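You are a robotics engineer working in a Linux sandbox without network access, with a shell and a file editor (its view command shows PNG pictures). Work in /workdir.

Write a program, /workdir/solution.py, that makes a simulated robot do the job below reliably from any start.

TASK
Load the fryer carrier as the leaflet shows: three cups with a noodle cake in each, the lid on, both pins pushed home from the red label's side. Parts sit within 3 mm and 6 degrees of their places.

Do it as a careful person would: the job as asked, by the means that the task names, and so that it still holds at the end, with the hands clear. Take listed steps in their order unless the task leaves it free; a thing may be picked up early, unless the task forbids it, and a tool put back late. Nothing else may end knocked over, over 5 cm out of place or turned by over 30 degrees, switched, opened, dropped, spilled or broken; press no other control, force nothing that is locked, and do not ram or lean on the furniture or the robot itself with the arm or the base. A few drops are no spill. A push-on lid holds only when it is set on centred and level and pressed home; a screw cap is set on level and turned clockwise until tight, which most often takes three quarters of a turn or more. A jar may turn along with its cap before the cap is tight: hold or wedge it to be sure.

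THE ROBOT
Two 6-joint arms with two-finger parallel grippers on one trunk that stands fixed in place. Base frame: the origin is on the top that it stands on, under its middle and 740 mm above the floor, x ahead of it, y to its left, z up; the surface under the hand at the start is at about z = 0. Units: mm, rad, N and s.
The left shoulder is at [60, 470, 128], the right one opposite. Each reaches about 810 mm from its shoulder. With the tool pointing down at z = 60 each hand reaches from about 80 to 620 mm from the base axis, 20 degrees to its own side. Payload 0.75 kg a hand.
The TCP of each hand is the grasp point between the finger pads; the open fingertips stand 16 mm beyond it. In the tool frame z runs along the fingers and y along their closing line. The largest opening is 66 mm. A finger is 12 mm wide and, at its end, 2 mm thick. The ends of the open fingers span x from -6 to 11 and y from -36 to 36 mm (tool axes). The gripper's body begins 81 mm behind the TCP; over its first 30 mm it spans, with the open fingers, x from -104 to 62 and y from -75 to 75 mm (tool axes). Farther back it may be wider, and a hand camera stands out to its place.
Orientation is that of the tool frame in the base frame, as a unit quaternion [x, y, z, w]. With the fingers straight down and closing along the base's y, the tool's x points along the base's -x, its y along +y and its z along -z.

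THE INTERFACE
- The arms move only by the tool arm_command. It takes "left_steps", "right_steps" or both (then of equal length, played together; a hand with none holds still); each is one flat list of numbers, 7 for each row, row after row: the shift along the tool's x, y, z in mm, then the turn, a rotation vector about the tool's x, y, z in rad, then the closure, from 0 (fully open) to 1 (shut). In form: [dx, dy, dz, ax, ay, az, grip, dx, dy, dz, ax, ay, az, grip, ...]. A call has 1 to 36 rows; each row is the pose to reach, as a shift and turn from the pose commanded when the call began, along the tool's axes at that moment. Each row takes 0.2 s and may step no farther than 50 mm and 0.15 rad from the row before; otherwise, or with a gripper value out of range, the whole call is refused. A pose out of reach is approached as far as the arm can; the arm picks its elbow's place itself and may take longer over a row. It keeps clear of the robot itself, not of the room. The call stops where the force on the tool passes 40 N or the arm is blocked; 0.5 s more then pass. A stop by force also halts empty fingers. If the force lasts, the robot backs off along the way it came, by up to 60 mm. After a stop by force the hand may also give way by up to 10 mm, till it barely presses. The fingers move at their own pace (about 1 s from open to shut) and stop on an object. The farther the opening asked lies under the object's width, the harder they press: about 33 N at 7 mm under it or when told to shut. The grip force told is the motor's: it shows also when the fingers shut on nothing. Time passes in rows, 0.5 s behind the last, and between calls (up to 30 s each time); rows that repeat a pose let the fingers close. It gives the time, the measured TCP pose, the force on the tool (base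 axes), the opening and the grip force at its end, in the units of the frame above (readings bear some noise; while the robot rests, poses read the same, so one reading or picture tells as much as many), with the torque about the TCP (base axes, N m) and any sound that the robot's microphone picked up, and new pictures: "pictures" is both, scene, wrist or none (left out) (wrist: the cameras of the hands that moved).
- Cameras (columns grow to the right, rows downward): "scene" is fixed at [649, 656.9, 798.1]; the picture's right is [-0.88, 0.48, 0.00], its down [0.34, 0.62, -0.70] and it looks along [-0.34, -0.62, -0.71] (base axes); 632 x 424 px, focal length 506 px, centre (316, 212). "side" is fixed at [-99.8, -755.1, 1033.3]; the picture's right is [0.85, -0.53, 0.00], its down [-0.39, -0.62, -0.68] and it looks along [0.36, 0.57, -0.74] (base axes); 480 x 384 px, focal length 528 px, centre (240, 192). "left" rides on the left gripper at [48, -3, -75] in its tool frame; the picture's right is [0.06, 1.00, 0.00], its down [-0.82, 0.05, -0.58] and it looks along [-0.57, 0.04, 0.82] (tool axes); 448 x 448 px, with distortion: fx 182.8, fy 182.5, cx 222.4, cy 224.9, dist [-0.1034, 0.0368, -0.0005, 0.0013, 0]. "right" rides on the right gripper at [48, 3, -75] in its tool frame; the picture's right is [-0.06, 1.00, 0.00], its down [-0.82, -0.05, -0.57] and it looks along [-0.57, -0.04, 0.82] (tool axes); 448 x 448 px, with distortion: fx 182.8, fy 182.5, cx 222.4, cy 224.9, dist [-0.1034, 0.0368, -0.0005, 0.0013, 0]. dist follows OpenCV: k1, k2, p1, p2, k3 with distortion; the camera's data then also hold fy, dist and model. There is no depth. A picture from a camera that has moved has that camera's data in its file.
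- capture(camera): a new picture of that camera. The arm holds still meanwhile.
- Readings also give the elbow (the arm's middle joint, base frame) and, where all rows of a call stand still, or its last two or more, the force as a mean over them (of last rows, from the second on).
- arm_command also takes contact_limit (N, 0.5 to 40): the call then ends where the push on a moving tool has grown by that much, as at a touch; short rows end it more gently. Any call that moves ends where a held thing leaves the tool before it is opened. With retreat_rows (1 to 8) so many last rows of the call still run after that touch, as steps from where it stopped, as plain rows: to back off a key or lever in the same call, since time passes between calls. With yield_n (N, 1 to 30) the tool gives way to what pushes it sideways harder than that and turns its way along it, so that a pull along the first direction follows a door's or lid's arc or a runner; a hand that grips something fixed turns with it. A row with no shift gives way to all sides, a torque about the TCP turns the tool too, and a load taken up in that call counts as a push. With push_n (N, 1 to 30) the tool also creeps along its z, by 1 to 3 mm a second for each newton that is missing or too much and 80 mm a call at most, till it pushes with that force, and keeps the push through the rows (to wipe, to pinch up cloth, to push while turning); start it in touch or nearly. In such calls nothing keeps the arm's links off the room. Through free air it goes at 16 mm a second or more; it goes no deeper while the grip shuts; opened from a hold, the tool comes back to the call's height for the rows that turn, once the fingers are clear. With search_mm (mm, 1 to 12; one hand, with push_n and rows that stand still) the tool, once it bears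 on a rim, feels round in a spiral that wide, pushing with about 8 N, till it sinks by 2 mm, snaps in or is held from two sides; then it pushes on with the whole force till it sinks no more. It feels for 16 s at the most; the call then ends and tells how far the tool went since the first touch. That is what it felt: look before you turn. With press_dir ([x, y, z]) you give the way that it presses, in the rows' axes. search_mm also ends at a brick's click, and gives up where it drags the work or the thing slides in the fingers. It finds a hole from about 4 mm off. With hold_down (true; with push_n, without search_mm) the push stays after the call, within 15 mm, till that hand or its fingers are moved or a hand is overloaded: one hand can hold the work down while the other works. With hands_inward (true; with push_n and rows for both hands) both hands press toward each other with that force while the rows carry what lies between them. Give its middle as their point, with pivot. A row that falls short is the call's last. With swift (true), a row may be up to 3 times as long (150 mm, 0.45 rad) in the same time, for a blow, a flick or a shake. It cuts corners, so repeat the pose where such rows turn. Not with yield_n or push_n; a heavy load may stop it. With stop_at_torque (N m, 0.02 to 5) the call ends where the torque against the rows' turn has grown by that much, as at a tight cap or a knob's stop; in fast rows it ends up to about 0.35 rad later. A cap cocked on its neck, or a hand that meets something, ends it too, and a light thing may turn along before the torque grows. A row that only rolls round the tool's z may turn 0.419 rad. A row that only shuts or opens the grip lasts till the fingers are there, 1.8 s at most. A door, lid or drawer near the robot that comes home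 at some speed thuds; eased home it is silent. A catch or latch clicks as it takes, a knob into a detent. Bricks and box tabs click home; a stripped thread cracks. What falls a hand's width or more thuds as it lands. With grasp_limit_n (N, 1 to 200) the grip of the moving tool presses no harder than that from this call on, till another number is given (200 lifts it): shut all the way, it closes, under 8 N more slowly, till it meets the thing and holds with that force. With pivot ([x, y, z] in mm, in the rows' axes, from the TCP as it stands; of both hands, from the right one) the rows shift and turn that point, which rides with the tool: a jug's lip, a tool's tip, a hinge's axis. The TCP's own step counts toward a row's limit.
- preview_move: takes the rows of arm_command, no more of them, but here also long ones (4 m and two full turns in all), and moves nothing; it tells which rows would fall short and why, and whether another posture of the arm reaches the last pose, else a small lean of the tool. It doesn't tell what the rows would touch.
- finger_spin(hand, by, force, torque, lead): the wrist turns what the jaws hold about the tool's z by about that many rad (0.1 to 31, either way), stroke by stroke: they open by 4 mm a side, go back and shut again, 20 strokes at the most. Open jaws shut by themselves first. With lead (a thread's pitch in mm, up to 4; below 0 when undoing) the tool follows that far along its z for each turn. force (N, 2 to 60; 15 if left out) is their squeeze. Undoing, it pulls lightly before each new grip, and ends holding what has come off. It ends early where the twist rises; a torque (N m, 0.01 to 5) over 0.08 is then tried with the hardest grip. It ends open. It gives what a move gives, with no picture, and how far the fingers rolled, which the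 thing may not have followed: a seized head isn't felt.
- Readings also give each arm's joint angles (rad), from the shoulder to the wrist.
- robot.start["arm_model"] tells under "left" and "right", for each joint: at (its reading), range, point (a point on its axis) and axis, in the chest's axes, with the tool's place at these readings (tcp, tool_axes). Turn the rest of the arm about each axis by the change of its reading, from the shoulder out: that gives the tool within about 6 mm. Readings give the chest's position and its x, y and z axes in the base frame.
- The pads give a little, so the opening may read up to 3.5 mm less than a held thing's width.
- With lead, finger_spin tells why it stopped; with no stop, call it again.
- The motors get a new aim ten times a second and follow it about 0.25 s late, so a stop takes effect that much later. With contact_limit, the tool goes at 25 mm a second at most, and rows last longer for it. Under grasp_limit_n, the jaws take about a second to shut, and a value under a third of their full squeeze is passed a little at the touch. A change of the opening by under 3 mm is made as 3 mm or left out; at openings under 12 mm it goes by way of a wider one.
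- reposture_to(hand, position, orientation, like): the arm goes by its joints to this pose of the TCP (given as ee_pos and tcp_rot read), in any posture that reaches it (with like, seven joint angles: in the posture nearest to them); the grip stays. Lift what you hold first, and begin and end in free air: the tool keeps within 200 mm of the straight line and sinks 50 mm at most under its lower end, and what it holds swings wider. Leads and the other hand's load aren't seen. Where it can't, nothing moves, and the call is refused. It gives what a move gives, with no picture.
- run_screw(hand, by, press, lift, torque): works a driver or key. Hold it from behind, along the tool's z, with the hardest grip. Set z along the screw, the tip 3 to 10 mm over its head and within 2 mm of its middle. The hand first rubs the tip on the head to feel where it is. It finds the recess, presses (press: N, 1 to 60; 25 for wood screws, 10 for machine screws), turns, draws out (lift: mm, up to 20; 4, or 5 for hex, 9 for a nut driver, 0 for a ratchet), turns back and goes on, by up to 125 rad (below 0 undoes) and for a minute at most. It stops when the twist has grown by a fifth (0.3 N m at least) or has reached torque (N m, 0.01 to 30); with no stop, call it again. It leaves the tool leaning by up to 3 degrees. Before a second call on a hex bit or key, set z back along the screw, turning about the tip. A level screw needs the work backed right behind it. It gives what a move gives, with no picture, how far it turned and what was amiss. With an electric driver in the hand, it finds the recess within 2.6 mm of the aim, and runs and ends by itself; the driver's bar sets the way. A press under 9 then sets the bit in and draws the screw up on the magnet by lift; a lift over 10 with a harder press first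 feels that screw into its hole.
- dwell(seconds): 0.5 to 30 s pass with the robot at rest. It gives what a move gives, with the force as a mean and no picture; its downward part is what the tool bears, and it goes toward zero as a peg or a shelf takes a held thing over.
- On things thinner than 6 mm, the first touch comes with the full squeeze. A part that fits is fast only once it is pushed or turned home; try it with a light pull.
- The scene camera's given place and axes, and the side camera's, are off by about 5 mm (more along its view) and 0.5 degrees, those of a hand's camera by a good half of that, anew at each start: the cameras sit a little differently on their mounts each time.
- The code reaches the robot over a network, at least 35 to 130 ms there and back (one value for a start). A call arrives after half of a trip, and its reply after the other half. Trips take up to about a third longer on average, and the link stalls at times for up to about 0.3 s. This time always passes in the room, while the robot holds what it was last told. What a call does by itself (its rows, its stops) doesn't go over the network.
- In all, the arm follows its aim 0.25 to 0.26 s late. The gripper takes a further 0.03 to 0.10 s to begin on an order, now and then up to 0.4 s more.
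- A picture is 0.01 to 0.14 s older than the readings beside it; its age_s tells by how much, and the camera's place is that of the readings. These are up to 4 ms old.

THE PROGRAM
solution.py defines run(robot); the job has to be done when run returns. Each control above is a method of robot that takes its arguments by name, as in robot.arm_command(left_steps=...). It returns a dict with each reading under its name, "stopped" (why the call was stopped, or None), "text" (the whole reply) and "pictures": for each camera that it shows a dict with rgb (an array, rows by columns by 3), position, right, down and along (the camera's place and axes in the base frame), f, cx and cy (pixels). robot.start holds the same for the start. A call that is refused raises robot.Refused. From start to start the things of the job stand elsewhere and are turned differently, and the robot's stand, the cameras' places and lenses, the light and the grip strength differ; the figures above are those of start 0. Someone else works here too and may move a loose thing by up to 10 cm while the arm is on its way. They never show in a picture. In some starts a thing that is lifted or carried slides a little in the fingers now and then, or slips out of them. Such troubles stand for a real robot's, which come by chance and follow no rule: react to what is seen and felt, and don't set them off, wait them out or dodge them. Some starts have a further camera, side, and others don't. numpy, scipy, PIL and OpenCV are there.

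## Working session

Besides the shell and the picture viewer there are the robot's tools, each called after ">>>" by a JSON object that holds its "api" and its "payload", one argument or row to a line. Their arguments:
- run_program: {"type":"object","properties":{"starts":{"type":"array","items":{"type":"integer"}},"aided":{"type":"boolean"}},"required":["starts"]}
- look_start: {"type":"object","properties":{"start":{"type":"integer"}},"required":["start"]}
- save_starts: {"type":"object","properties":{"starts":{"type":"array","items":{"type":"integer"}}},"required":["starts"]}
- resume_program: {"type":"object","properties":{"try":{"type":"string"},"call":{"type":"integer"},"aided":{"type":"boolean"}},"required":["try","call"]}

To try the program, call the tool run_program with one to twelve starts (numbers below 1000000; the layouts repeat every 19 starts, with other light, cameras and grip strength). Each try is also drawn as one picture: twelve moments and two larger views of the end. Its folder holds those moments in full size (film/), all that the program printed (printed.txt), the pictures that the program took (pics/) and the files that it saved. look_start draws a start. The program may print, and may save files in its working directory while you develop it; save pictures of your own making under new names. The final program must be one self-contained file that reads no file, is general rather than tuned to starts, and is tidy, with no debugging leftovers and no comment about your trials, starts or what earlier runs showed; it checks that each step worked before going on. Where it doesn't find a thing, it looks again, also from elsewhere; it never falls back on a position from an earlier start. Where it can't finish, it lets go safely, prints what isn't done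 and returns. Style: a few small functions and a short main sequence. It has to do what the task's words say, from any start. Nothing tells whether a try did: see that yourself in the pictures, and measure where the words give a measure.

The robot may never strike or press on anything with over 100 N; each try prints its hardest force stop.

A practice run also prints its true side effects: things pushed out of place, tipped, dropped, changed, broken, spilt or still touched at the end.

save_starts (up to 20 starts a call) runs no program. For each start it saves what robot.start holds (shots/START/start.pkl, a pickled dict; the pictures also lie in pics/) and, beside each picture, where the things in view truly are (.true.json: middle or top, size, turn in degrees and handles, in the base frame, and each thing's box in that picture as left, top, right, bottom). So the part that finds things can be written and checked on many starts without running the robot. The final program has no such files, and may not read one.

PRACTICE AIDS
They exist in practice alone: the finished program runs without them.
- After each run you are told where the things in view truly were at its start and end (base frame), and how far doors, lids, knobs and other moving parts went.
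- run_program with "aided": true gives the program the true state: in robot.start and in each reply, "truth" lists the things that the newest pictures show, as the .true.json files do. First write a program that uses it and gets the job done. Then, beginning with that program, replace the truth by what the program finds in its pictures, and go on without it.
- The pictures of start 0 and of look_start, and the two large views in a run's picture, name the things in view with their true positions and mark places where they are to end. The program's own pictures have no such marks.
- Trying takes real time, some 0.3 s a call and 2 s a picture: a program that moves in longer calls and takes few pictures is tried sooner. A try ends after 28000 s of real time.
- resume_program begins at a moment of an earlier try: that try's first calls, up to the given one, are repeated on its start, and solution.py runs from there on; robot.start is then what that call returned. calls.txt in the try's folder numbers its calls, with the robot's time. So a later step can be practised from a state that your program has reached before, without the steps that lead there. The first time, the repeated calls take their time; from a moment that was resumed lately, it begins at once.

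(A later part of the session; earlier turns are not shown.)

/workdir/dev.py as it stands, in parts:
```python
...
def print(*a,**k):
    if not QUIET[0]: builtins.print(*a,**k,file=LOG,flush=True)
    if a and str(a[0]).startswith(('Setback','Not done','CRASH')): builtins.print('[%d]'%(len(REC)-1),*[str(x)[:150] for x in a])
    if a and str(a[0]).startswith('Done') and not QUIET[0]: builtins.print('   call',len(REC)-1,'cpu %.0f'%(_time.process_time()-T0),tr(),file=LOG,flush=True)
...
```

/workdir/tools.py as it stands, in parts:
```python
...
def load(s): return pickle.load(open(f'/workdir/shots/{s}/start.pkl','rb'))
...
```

>>> {"api": "run_program", "payload": {
  "starts": [219,220,221,222,223,224,226,227,230,234],
  "aided": true
}}

```text
start 219: the program ran to its end; ended at 903 s after 506 calls; force stops 0; side effects: none; picture: runs/064_start219/film.png
truly, at the start (base frame, mm): fryer carrier middle [350.0, 48.0, 43.0], turned -88.0 degrees; perforated steel cup middle [425.0, 314.0, 23.0], turned -74.0 degrees; small noodle cake middle [246.0, -173.0, 22.0], turned -97.0 degrees; perforated steel cup middle [539.0, 281.0, 23.0], turned 0.0 degrees; small noodle cake middle [302.0, -255.0, 22.0], turned -57.0 degrees; perforated steel cup middle [331.0, 247.0, 23.0], turned -12.0 degrees; small noodle cake middle [375.0, -189.0, 22.0], turned -17.0 degrees; carrier lid middle [242.0, 452.0, 16.0], turned 47.0 degrees; brass locking pin middle [195.0, 228.0, 9.0], turned 100.0 degrees; brass locking pin middle [171.0, 84.0, 9.0], turned 137.0 degrees; white cake dish middle [306.0, -218.0, 8.0], turned -97.0 degrees; leaflet middle [598.0, -235.0, 133.0], turned -87.0 degrees
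truly, at the end (base frame, mm): fryer carrier middle [345.0, 48.0, 43.0], turned -88.0 degrees; perforated steel cup middle [268.0, 113.0, 31.0], turned -95.0 degrees; perforated steel cup middle [274.0, -23.0, 31.0], turned -44.0 degrees; small noodle cake middle [267.0, 112.0, 30.0], turned 87.0 degrees; perforated steel cup middle [271.0, 44.0, 31.0], turned -40.0 degrees; small noodle cake middle [272.0, 44.0, 30.0], turned -13.0 degrees; carrier lid middle [272.0, 45.0, 70.0], turned 93.0 degrees; brass locking pin middle [263.0, 157.0, 67.0], turned -88.0 degrees; brass locking pin middle [273.0, -67.0, 67.0], turned -88.0 degrees; white cake dish middle [306.0, -218.0, 8.0], turned -97.0 degrees; leaflet middle [598.0, -235.0, 133.0], turned -87.0 degrees
[97] Setback: the left arm stopped in row 7 (left hand): the held thing left the tool; the commanded pose is now the measured one

start 220: the program ran to its end; ended at 842 s after 459 calls; force stops 0; side effects: none; picture: runs/064_start220/film.png
truly, at the start (base frame, mm): fryer carrier middle [357.0, 69.0, 43.0], turned -99.0 degrees; perforated steel cup middle [168.0, 162.0, 23.0], turned -121.0 degrees; small noodle cake middle [241.0, -219.0, 22.0], turned -93.0 degrees; perforated steel cup middle [165.0, 331.0, 23.0], turned 6.0 degrees; small noodle cake middle [303.0, -297.0, 22.0], turned -53.0 degrees; perforated steel cup middle [267.0, 291.0, 23.0], turned -75.0 degrees; small noodle cake middle [371.0, -225.0, 22.0], turned -13.0 degrees; carrier lid middle [501.0, 278.0, 16.0], turned -3.0 degrees; brass locking pin middle [41.0, 182.0, 9.0], turned -148.0 degrees; brass locking pin middle [163.0, 19.0, 9.0], turned -37.0 degrees; white cake dish middle [304.0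, -259.0, 8.0], turned -93.0 degrees; leaflet middle [621.0, -193.0, 133.0], turned -91.0 degrees
truly, at the end (base frame, mm): fryer carrier middle [351.0, 71.0, 43.0], turned -98.0 degrees; perforated steel cup middle [268.0, 15.0, 31.0], turned -172.0 degrees; small noodle cake middle [277.0, 81.0, 30.0], turned -126.0 degrees; perforated steel cup middle [286.0, 149.0, 31.0], turned -150.0 degrees; small noodle cake middle [286.0, 149.0, 30.0], turned -77.0 degrees; perforated steel cup middle [277.0, 82.0, 31.0], turned -141.0 degrees; small noodle cake middle [268.0, 14.0, 30.0], turned 30.0 degrees; carrier lid middle [278.0, 81.0, 70.0], turned -98.0 degrees; brass locking pin middle [290.0, 193.0, 67.0], turned -98.0 degrees; brass locking pin middle [260.0, -29.0, 67.0], turned -98.0 degrees; white cake dish middle [304.0, -259.0, 8.0], turned -93.0 degrees; leaflet middle [621.0, -193.0, 133.0], turned -91.0 degrees

start 221: the program ran to its end; ended at 919 s after 480 calls; force stops 0; side effects: none; picture: runs/064_start221/film.png
truly, at the start (base frame, mm): fryer carrier middle [359.0, 69.0, 43.0], turned -86.0 degrees; perforated steel cup middle [109.0, 152.0, 23.0], turned 174.0 degrees; small noodle cake middle [224.0, -212.0, 22.0], turned -97.0 degrees; perforated steel cup middle [228.0, 372.0, 23.0], turned -13.0 degrees; small noodle cake middle [279.0, -294.0, 22.0], turned -57.0 degrees; perforated steel cup middle [230.0, 267.0, 23.0], turned -157.0 degrees; small noodle cake middle [353.0, -228.0, 22.0], turned -17.0 degrees; carrier lid middle [568.0, 297.0, 16.0], turned 3.0 degrees; brass locking pin middle [151.0, 244.0, 9.0], turned -164.0 degrees; brass locking pin middle [112.0, 36.0, 9.0], turned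 80.0 degrees; white cake dish middle [283.0, -257.0, 8.0], turned -97.0 degrees; leaflet middle [616.0, -128.0, 133.0], turned -89.0 degrees
truly, at the end (base frame, mm): fryer carrier middle [355.0, 68.0, 43.0], turned -86.0 degrees; perforated steel cup middle [285.0, -5.0, 31.0], turned -167.0 degrees; perforated steel cup middle [280.0, 62.0, 31.0], turned 5.0 degrees; perforated steel cup middle [275.0, 130.0, 31.0], turned 178.0 degrees; carrier lid middle [281.0, 63.0, 70.0], turned -86.0 degrees; brass locking pin middle [269.0, 174.0, 67.0], turned -86.0 degrees; brass locking pin middle [286.0, -49.0, 67.0], turned -86.0 degrees; white cake dish middle [283.0, -257.0, 8.0], turned -97.0 degrees
[280] Setback: the pin is not where it was

start 222: the program ran to its end; ended at 882 s after 489 calls; force stops 0; side effects: none; picture: runs/064_start222/film.png
truly, at the start (base frame, mm): fryer carrier middle [430.0, 100.0, 43.0], turned -89.0 degrees; perforated steel cup middle [243.0, 159.0, 23.0], turned -25.0 degrees; small noodle cake middle [322.0, -184.0, 22.0], turned -77.0 degrees; perforated steel cup middle [635.0, 452.0, 23.0], turned 46.0 degrees; small noodle cake middle [402.0, -242.0, 22.0], turned -37.0 degrees; perforated steel cup middle [526.0, 293.0, 23.0], turned 15.0 degrees; small noodle cake middle [448.0, -154.0, 22.0], turned 3.0 degrees; carrier lid middle [226.0, 360.0, 16.0], turned -84.0 degrees; brass locking pin middle [433.0, 304.0, 9.0], turned 119.0 degrees; brass locking pin middle [199.0, -76.0, 9.0], turned 177.0 degrees; white cake dish middle [393.0, -205.0, 8.0], turned -77.0 degrees; leaflet middle [684.0, -127.0, 133.0], turned -90.0 degrees
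truly, at the end (base frame, mm): fryer carrier middle [425.0, 100.0, 43.0], turned -89.0 degrees; perforated steel cup middle [351.0, 98.0, 31.0], turned 21.0 degrees; small noodle cake middle [349.0, 167.0, 30.0], turned 101.0 degrees; perforated steel cup middle [349.0, 167.0, 31.0], turned 0.0 degrees; small noodle cake middle [352.0, 98.0, 30.0], turned -92.0 degrees; perforated steel cup middle [352.0, 30.0, 31.0], turned -28.0 degrees; small noodle cake middle [350.0, 32.0, 30.0], turned 20.0 degrees; carrier lid middle [351.0, 99.0, 70.0], turned -89.0 degrees; brass locking pin middle [345.0, 211.0, 67.0], turned -89.0 degrees; brass locking pin middle [349.0, -14.0, 67.0], turned -88.0 degrees; white cake dish middle [393.0, -205.0, 8.0], turned -77.0 degrees
[89] Setback: the cup is not where it was
[260] Setback: the left arm stopped in row 1 (left hand): the held thing left the tool; the commanded pose is now the measured one

start 223: the program ran to its end; ended at 1169 s after 588 calls; force stops 0; side effects: none; picture: runs/064_start223/film.png
truly, at the start (base frame, mm): fryer carrier middle [387.0, 71.0, 43.0], turned -91.0 degrees; perforated steel cup middle [216.0, 402.0, 23.0], turned 43.0 degrees; small noodle cake middle [133.0, -184.0, 22.0], turned -84.0 degrees; perforated steel cup middle [71.0, 321.0, 23.0], turned -40.0 degrees; small noodle cake middle [205.0, -252.0, 22.0], turned -44.0 degrees; perforated steel cup middle [312.0, 319.0, 23.0], turned -16.0 degrees; small noodle cake middle [262.0, -172.0, 22.0], turned -4.0 degrees; carrier lid middle [534.0, 392.0, 16.0], turned 68.0 degrees; brass locking pin middle [134.0, -4.0, 9.0], turned 72.0 degrees; brass locking pin middle [402.0, -126.0, 9.0], turned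 -118.0 degrees; white cake dish middle [201.0, -215.0, 8.0], turned -84.0 degrees; leaflet middle [631.0, -169.0, 133.0], turned -91.0 degrees
truly, at the end (base frame, mm): fryer carrier middle [382.0, 71.0, 43.0], turned -91.0 degrees; perforated steel cup middle [308.0, 72.0, 31.0], turned -9.0 degrees; perforated steel cup middle [309.0, 140.0, 31.0], turned -11.0 degrees; perforated steel cup middle [308.0, 4.0, 31.0], turned -46.0 degrees; carrier lid middle [308.0, 72.0, 70.0], turned -91.0 degrees; brass locking pin middle [304.0, -40.0, 67.0], turned -91.0 degrees; brass locking pin middle [306.0, 184.0, 67.0], turned 89.0 degrees; white cake dish middle [199.0, -215.0, 8.0], turned -84.0 degrees
[93] Setback: the cup is not where it was
[339] Setback: the right arm stopped in row 5 (right hand): the held thing left the tool; the commanded pose is now the measured one

start 224: the program ran to its end; ended at 866 s after 465 calls; force stops 0; side effects: none; picture: runs/064_start224/film.png
truly, at the start (base frame, mm): fryer carrier middle [377.0, 37.0, 43.0], turned -90.0 degrees; perforated steel cup middle [147.0, 135.0, 23.0], turned 95.0 degrees; small noodle cake middle [268.0, -209.0, 22.0], turned -98.0 degrees; perforated steel cup middle [24.0, 245.0, 23.0], turned -75.0 degrees; small noodle cake middle [321.0, -293.0, 22.0], turned -58.0 degrees; perforated steel cup middle [174.0, 379.0, 23.0], turned -67.0 degrees; small noodle cake middle [397.0, -228.0, 22.0], turned -18.0 degrees; carrier lid middle [464.0, 368.0, 16.0], turned -120.0 degrees; brass locking pin middle [166.0, 266.0, 9.0], turned 53.0 degrees; brass locking pin middle [107.0, 10.0, 9.0], turned -43.0 degrees; white cake dish middle [327.0, -255.0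, 8.0], turned -98.0 degrees; leaflet middle [633.0, -196.0, 133.0], turned -91.0 degrees
truly, at the end (base frame, mm): fryer carrier middle [376.0, 37.0, 43.0], turned -89.0 degrees; perforated steel cup middle [302.0, -32.0, 31.0], turned 110.0 degrees; small noodle cake middle [300.0, 103.0, 30.0], turned -179.0 degrees; perforated steel cup middle [301.0, 36.0, 31.0], turned -46.0 degrees; small noodle cake middle [302.0, -33.0, 30.0], turned -3.0 degrees; perforated steel cup middle [300.0, 103.0, 31.0], turned 112.0 degrees; small noodle cake middle [302.0, 35.0, 30.0], turned -29.0 degrees; carrier lid middle [302.0, 36.0, 70.0], turned 91.0 degrees; brass locking pin middle [297.0, 147.0, 67.0], turned -89.0 degrees; brass locking pin middle [300.0, -77.0, 67.0], turned -89.0 degrees; white cake dish middle [327.0, -255.0, 8.0], turned -98.0 degrees; leaflet middle [633.0, -196.0, 133.0], turned -91.0 degrees

start 226: the program ran to its end; ended at 1046 s after 582 calls; force stops 0; side effects: none; picture: runs/064_start226/film.png
truly, at the start (base frame, mm): fryer carrier middle [409.0, 119.0, 43.0], turned -86.0 degrees; perforated steel cup middle [89.0, 179.0, 23.0], turned -64.0 degrees; small noodle cake middle [303.0, -140.0, 22.0], turned -103.0 degrees; perforated steel cup middle [217.0, 170.0, 23.0], turned -40.0 degrees; small noodle cake middle [349.0, -228.0, 22.0], turned -63.0 degrees; perforated steel cup middle [175.0, 365.0, 23.0], turned -36.0 degrees; small noodle cake middle [429.0, -169.0, 22.0], turned -23.0 degrees; carrier lid middle [419.0, 438.0, 16.0], turned 79.0 degrees; brass locking pin middle [218.0, 270.0, 9.0], turned -20.0 degrees; brass locking pin middle [131.0, 286.0, 9.0], turned -102.0 degrees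; white cake dish middle [358.0, -191.0, 8.0], turned -103.0 degrees; leaflet middle [673.0, -129.0, 133.0], turned -89.0 degrees
truly, at the end (base frame, mm): fryer carrier middle [403.0, 119.0, 43.0], turned -85.0 degrees; perforated steel cup middle [334.0, 45.0, 31.0], turned -42.0 degrees; small noodle cake middle [328.0, 114.0, 30.0], turned 34.0 degrees; perforated steel cup middle [329.0, 113.0, 31.0], turned -6.0 degrees; small noodle cake middle [323.0, 182.0, 30.0], turned -36.0 degrees; perforated steel cup middle [323.0, 181.0, 31.0], turned 109.0 degrees; small noodle cake middle [335.0, 45.0, 30.0], turned 26.0 degrees; carrier lid middle [329.0, 113.0, 70.0], turned 95.0 degrees; brass locking pin middle [335.0, 1.0, 67.0], turned -85.0 degrees; brass locking pin middle [317.0, 225.0, 67.0], turned -85.0 degrees; white cake dish middle [358.0, -191.0, 8.0], turned -103.0 degrees
[100] Setback: the cup is not where it was
[139] Setback: the left arm stopped in row 6 (left hand): the held thing left the tool; the commanded pose is now the measured one
[166] Setback: the left arm stopped in row 6 (left hand): the held thing left the tool; the commanded pose is now the measured one

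start 227: the program ran to its end; ended at 826 s after 467 calls; force stops 0; side effects: carrier cake broken; picture: runs/064_start227/film.png
truly, at the start (base frame, mm): fryer carrier middle [435.0, 32.0, 43.0], turned -89.0 degrees; perforated steel cup middle [438.0, 353.0, 23.0], turned -130.0 degrees; small noodle cake middle [141.0, -204.0, 22.0], turned -84.0 degrees; perforated steel cup middle [306.0, 371.0, 23.0], turned 105.0 degrees; small noodle cake middle [213.0, -272.0, 22.0], turned -44.0 degrees; perforated steel cup middle [157.0, 345.0, 23.0], turned 29.0 degrees; small noodle cake middle [270.0, -191.0, 22.0], turned -4.0 degrees; carrier lid middle [385.0, 255.0, 16.0], turned 176.0 degrees; brass locking pin middle [227.0, 142.0, 9.0], turned 149.0 degrees; brass locking pin middle [501.0, -226.0, 9.0], turned -120.0 degrees; leaflet middle [675.0, -246.0, 133.0], turned -90.0 degrees; white cake dish middle [209.0, -234.0, 8.0], turned -84.0 degrees
truly, at the end (base frame, mm): fryer carrier middle [430.0, 31.0, 43.0], turned -89.0 degrees; perforated steel cup middle [356.0, -39.0, 31.0], turned -175.0 degrees; small noodle cake middle [356.0, 30.0, 30.0], turned -146.0 degrees; perforated steel cup middle [355.0, 30.0, 31.0], turned 75.0 degrees; small noodle cake middle [352.0, 98.0, 30.0], turned 43.0 degrees; perforated steel cup middle [353.0, 98.0, 31.0], turned -137.0 degrees; small noodle cake middle [356.0, -39.0, 30.0], turned 40.0 degrees; carrier lid middle [355.0, 29.0, 70.0], turned 91.0 degrees; brass locking pin middle [350.0, 142.0, 67.0], turned -89.0 degrees; brass locking pin middle [355.0, -83.0, 67.0], turned -89.0 degrees; white cake dish middle [209.0, -234.0, 8.0], turned -84.0 degrees
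[65] Setback: the cup needs another grasp

start 230: the program ran to its end; ended at 1446 s after 747 calls; force stops 0; side effects: none; picture: runs/064_start230/film.png
truly, at the start (base frame, mm): fryer carrier middle [285.0, 138.0, 43.0], turned 95.0 degrees; perforated steel cup middle [50.0, 333.0, 23.0], turned -113.0 degrees; small noodle cake middle [130.0, -205.0, 22.0], turned -84.0 degrees; perforated steel cup middle [229.0, 444.0, 23.0], turned 106.0 degrees; small noodle cake middle [202.0, -273.0, 22.0], turned -44.0 degrees; perforated steel cup middle [322.0, 449.0, 23.0], turned 180.0 degrees; small noodle cake middle [260.0, -192.0, 22.0], turned -4.0 degrees; carrier lid middle [512.0, 251.0, 16.0], turned -69.0 degrees; brass locking pin middle [472.0, -3.0, 9.0], turned 4.0 degrees; brass locking pin middle [236.0, -47.0, 9.0], turned -55.0 degrees; white cake dish middle [199.0, -236.0, 8.0], turned -84.0 degrees; leaflet middle [625.0, -125.0, 133.0], turned -89.0 degrees
truly, at the end (base frame, mm): fryer carrier middle [278.0, 122.0, 43.0], turned 92.0 degrees; perforated steel cup middle [355.0, 57.0, 31.0], turned 86.0 degrees; perforated steel cup middle [352.0, 124.0, 31.0], turned -87.0 degrees; perforated steel cup middle [350.0, 193.0, 31.0], turned 120.0 degrees; carrier lid middle [351.0, 123.0, 70.0], turned -88.0 degrees; brass locking pin middle [359.0, 13.0, 67.0], turned 92.0 degrees; brass locking pin middle [351.0, 236.0, 67.0], turned 92.0 degrees; white cake dish middle [199.0, -236.0, 8.0], turned -84.0 degrees
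[162] Setback: the right arm stopped in row 1 (right hand): the held thing left the tool; the commanded pose is now the measured one
[187] Setback: the right arm stopped in row 1 (right hand): the held thing left the tool; the commanded pose is now the measured one
[212] Setback: the right arm stopped in row 1 (right hand): the held thing left the tool; the commanded pose is now the measured one
[361] Setback: the right arm stopped in row 1 (right hand): the held thing left the tool; the commanded pose is now the measured one
[516] Setback: the pin is not home
[570] Setback: the pin needs another grasp

start 234: the program ran to its end; ended at 958 s after 582 calls; force stops 0; side effects: none; picture: runs/064_start234/film.png
truly, at the start (base frame, mm): fryer carrier middle [419.0, 110.0, 43.0], turned -1.0 degrees; perforated steel cup middle [164.0, 266.0, 23.0], turned 141.0 degrees; small noodle cake middle [204.0, -105.0, 22.0], turned -113.0 degrees; perforated steel cup middle [393.0, 329.0, 23.0], turned -6.0 degrees; small noodle cake middle [234.0, -200.0, 22.0], turned -73.0 degrees; perforated steel cup middle [342.0, 409.0, 23.0], turned -92.0 degrees; small noodle cake middle [323.0, -157.0, 22.0], turned -33.0 degrees; carrier lid middle [614.0, 391.0, 16.0], turned 162.0 degrees; brass locking pin middle [215.0, 120.0, 9.0], turned -72.0 degrees; brass locking pin middle [240.0, 35.0, 9.0], turned -95.0 degrees; white cake dish middle [249.0, -165.0, 8.0], turned -113.0 degrees; leaflet middle [670.0, -70.0, 133.0], turned -89.0 degrees
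truly, at the end (base frame, mm): fryer carrier middle [398.0, 128.0, 43.0], turned 0.0 degrees; perforated steel cup middle [398.0, 53.0, 31.0], turned 151.0 degrees; small noodle cake middle [467.0, 52.0, 30.0], turned -147.0 degrees; perforated steel cup middle [330.0, 53.0, 31.0], turned -38.0 degrees; small noodle cake middle [331.0, 53.0, 30.0], turned -102.0 degrees; perforated steel cup middle [466.0, 52.0, 31.0], turned -79.0 degrees; small noodle cake middle [397.0, 53.0, 30.0], turned -96.0 degrees; carrier lid middle [397.0, 54.0, 70.0], turned 180.0 degrees; brass locking pin middle [285.0, 51.0, 67.0], turned -1.0 degrees; brass locking pin middle [509.0, 49.0, 67.0], turned -2.0 degrees; white cake dish middle [249.0, -165.0, 8.0], turned -113.0 degrees
[163] Setback: the left arm stopped in row 4 (left hand): the held thing left the tool; the commanded pose is now the measured one
[178] Setback: the left arm stopped in row 2 (left hand): the held thing left the tool; the commanded pose is now the measured one
[180] Setback: the left arm stopped in row 4 (left hand): the held thing left the tool; the commanded pose is now the measured one
[233] Setback: the right arm stopped in row 1 (right hand): the held thing left the tool; the commanded pose is now the measured one
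[294] Setback: the right arm stopped in row 1 (right hand): the held thing left the tool; the commanded pose is now the measured one
```

```bash
cd /workdir && grep -n "PICK.*cake\|OFF\|heard\|^Done: cake\|^Done: lid" runs/064_start227/log.txt | cut -c1-140; cat > fg.py <<'E'
import sys,pickle,numpy as np
R=pickle.load(open(f'/workdir/runs/{sys.argv[1]}/rec.pkl','rb'))
for k in range(int(sys.argv[2]),int(sys.argv[3])+1):
    n,x,r=R[k]
    if n=='arm_command':
        s='left' if 'left_steps' in x else 'right'; g=66*(1-x[s+'_steps'][-1])
        if g<60 and (r[s+'_ee_pos'][2]<80 or 'grasp_limit_n' in x): print(k,s[0],len(x[s+'_steps'])//7,'%.1f'%g,x.get('grasp_limit_n',''),'%.1f'%(r['time_s']-R[k-1][2].get('time_s',0)),r[s+'_ee_pos'],r[s+'_finger_gap'],r[s+'_finger_force'],r[s+'_force'],(r['stopped'] or '')[:20])
E
python3 fg.py 064_start227 150 300
```

```text
172:PICK [151] cake right cost 2.5 [ 281.3 -187.5   41.3] pitch 0.25 [ 0.9  0.   2.2 -0.   0.7  0.2]
201:  OFF [177] 2.1 [-2.   0.5] [-3.  0.]
208:  OFF [196] 0.0 [0. 0.] [0. 0.]
209:Done: cake 1
211:PICK [196] cake right cost 3.5 [ 151.6 -204.7   41.1] pitch 0.45 [ 1.  -0.2  2.6  0.7  0.6 -1.4]
239:  OFF [222] 1.5 [-0.   1.5] [0. 2.]
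246:  OFF [244] 0.7 [0.5 0.5] [1. 0.]
247:Done: cake 2
249:PICK [244] cake right cost 4.9 [ 221.2 -268.8   40.6] pitch 0.62 [ 1.3  0.   2.4 -0.7  1.1  2.3]
277:  OFF [271] 2.5 [0.5 2.5] [0. 3.]
284:  OFF [290] 0.7 [-0.5  0.5] [-1.  1.]
285:Done: cake 3
313:Done: lid
162 r 4 40.5 7.9 3.4 [271.7, -201.0, 36.4] 40.6 1.0 [1.5, 2.0, 1.0] stopped in row 4 (ri
163 r 3 40.5  1.2 [271.8, -201.0, 36.4] 40.6 1.3 [1.3, 1.2, 1.3] 
174 r 3 40.5  1.1 [364.4, -48.0, 73.4] 40.6 0.4 [0.7, 1.8, 3.2] 
180 r 4 20.0 200 2.0 [363.8, -43.2, 163.3] 20.3 0.1 [-6.1, -8.8, -2.1] 
185 r 2 20.0  1.0 [363.3, -41.9, 78.4] 20.3 0.1 [4.0, 5.8, 2.7] 
186 r 2 20.0  1.0 [363.8, -42.5, 79.4] 20.3 0.1 [0.2, 1.6, -6.2] 
190 r 3 20.0  1.2 [362.7, -41.1, 73.5] 20.3 0.0 [2.0, 2.0, 4.7] 
191 r 3 20.0  1.2 [363.5, -41.8, 65.7] 20.3 0.0 [1.9, 1.9, 4.3] 
192 r 5 20.0  1.5 [364.3, -42.5, 61.1] 20.6 0.1 [1.5, 1.2, 4.7] 
193 r 6 20.0  1.8 [366.7, -42.5, 61.7] 20.6 0.2 [-11.6, -10.0, -0.6] 
206 r 4 40.5 7.9 2.8 [140.7, -213.0, 38.8] 40.6 2.0 [0.8, 0.1, 3.6] 
216 r 3 40.5  392.7 [365.6, 17.0, 76.3] 40.9 1.9 [0.9, 1.0, 3.5] 
217 r 3 40.5  1.1 [365.1, 16.4, 69.2] 40.9 1.4 [-2.1, -3.7, 2.8] 
218 r 2 40.5  1.0 [365.2, 16.8, 69.2] 40.9 2.0 [-6.9, -11.0, -0.4] 
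219 r 2 40.5  1.0 [365.8, 17.5, 70.5] 40.6 1.6 [2.1, 3.8, -4.8] 
226 l 4 20.0 200 1.9 [368.4, 34.3, 160.5] 19.7 0.1 [-8.8, 11.0, -3.1] 
230 l 2 20.0  415.9 [366.7, 37.4, 79.7] 19.7 0.1 [3.4, -3.0, 5.4] 
231 l 2 20.0  1.0 [364.5, 36.2, 79.6] 19.7 0.1 [-1.5, 2.1, -1.1] 
234 l 2 20.0  1.0 [365.9, 36.9, 79.2] 19.7 0.1 [10.4, -14.7, -2.3] 
238 l 3 20.0  1.2 [364.7, 35.4, 75.1] 19.7 0.1 [1.9, -1.7, 5.2] 
239 l 4 20.0  1.3 [365.0, 36.1, 64.3] 19.7 0.0 [-0.4, 0.6, 3.4] 
240 l 4 20.0  1.4 [366.0, 35.8, 61.7] 19.7 0.1 [0.7, -2.1, 6.2] 
241 l 5 20.0  1.6 [366.7, 34.5, 60.8] 19.7 0.1 [-10.1, 13.7, -0.4] 
256 r 4 40.5 7.9 2.7 [219.9, -284.1, 42.0] 40.9 1.7 [0.4, 2.2, 3.1] 
267 r 3 40.5  473.6 [365.2, 83.0, 74.5] 40.9 1.9 [1.3, 2.4, 3.6] 
268 r 3 40.5  1.2 [364.3, 83.9, 66.9] 40.9 1.3 [1.8, 2.1, 3.7] 
275 l 4 20.0 200 1.9 [361.4, 98.5, 164.2] 20.3 0.1 [-6.1, 6.2, -1.5] 
280 l 2 20.0  1.0 [360.7, 100.3, 78.7] 20.3 0.1 [-9.6, 10.8, -1.1] 
282 l 2 20.0  0.9 [361.4, 99.9, 78.8] 20.3 0.1 [11.1, -13.1, 0.2] 
284 l 3 20.0  1.2 [360.4, 99.1, 73.1] 20.3 0.0 [1.8, -1.5, 4.6] 
285 l 3 20.0  1.2 [361.7, 99.4, 66.0] 20.3 0.0 [2.4, -2.7, 6.0] 
286 l 5 20.0  1.5 [361.5, 99.9, 61.5] 20.3 0.1 [-0.4, -0.5, 3.7] 
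287 l 7 20.0  2.0 [361.8, 97.5, 61.9] 20.3 0.3 [-9.4, 11.3, -1.0] 
293 l 4 40.0 200 1.7 [384.5, 261.5, 163.4] 39.7 0.0 [11.2, -8.3, 3.5] 
295 l 6 40.0  520.3 [383.3, 261.0, 71.9] 39.7 0.1 [3.0, -0.3, 4.9] 
297 l 3 40.0  521.7 [384.7, 262.8, 56.7] 39.7 0.1 [2.3, -1.0, 6.2] 
298 l 6 40.0  1.8 [385.5, 262.9, 32.6] 39.7 0.1 [2.8, -2.2, 5.0] 
299 l 3 40.0  1.2 [385.7, 264.5, 24.3] 39.7 0.0 [2.2, -0.8, 5.7] 
300 l 4 0.0 200 1.8 [385.4, 264.6, 23.3] 15.4 32.8 [0.0, 0.6, 3.9] 
```

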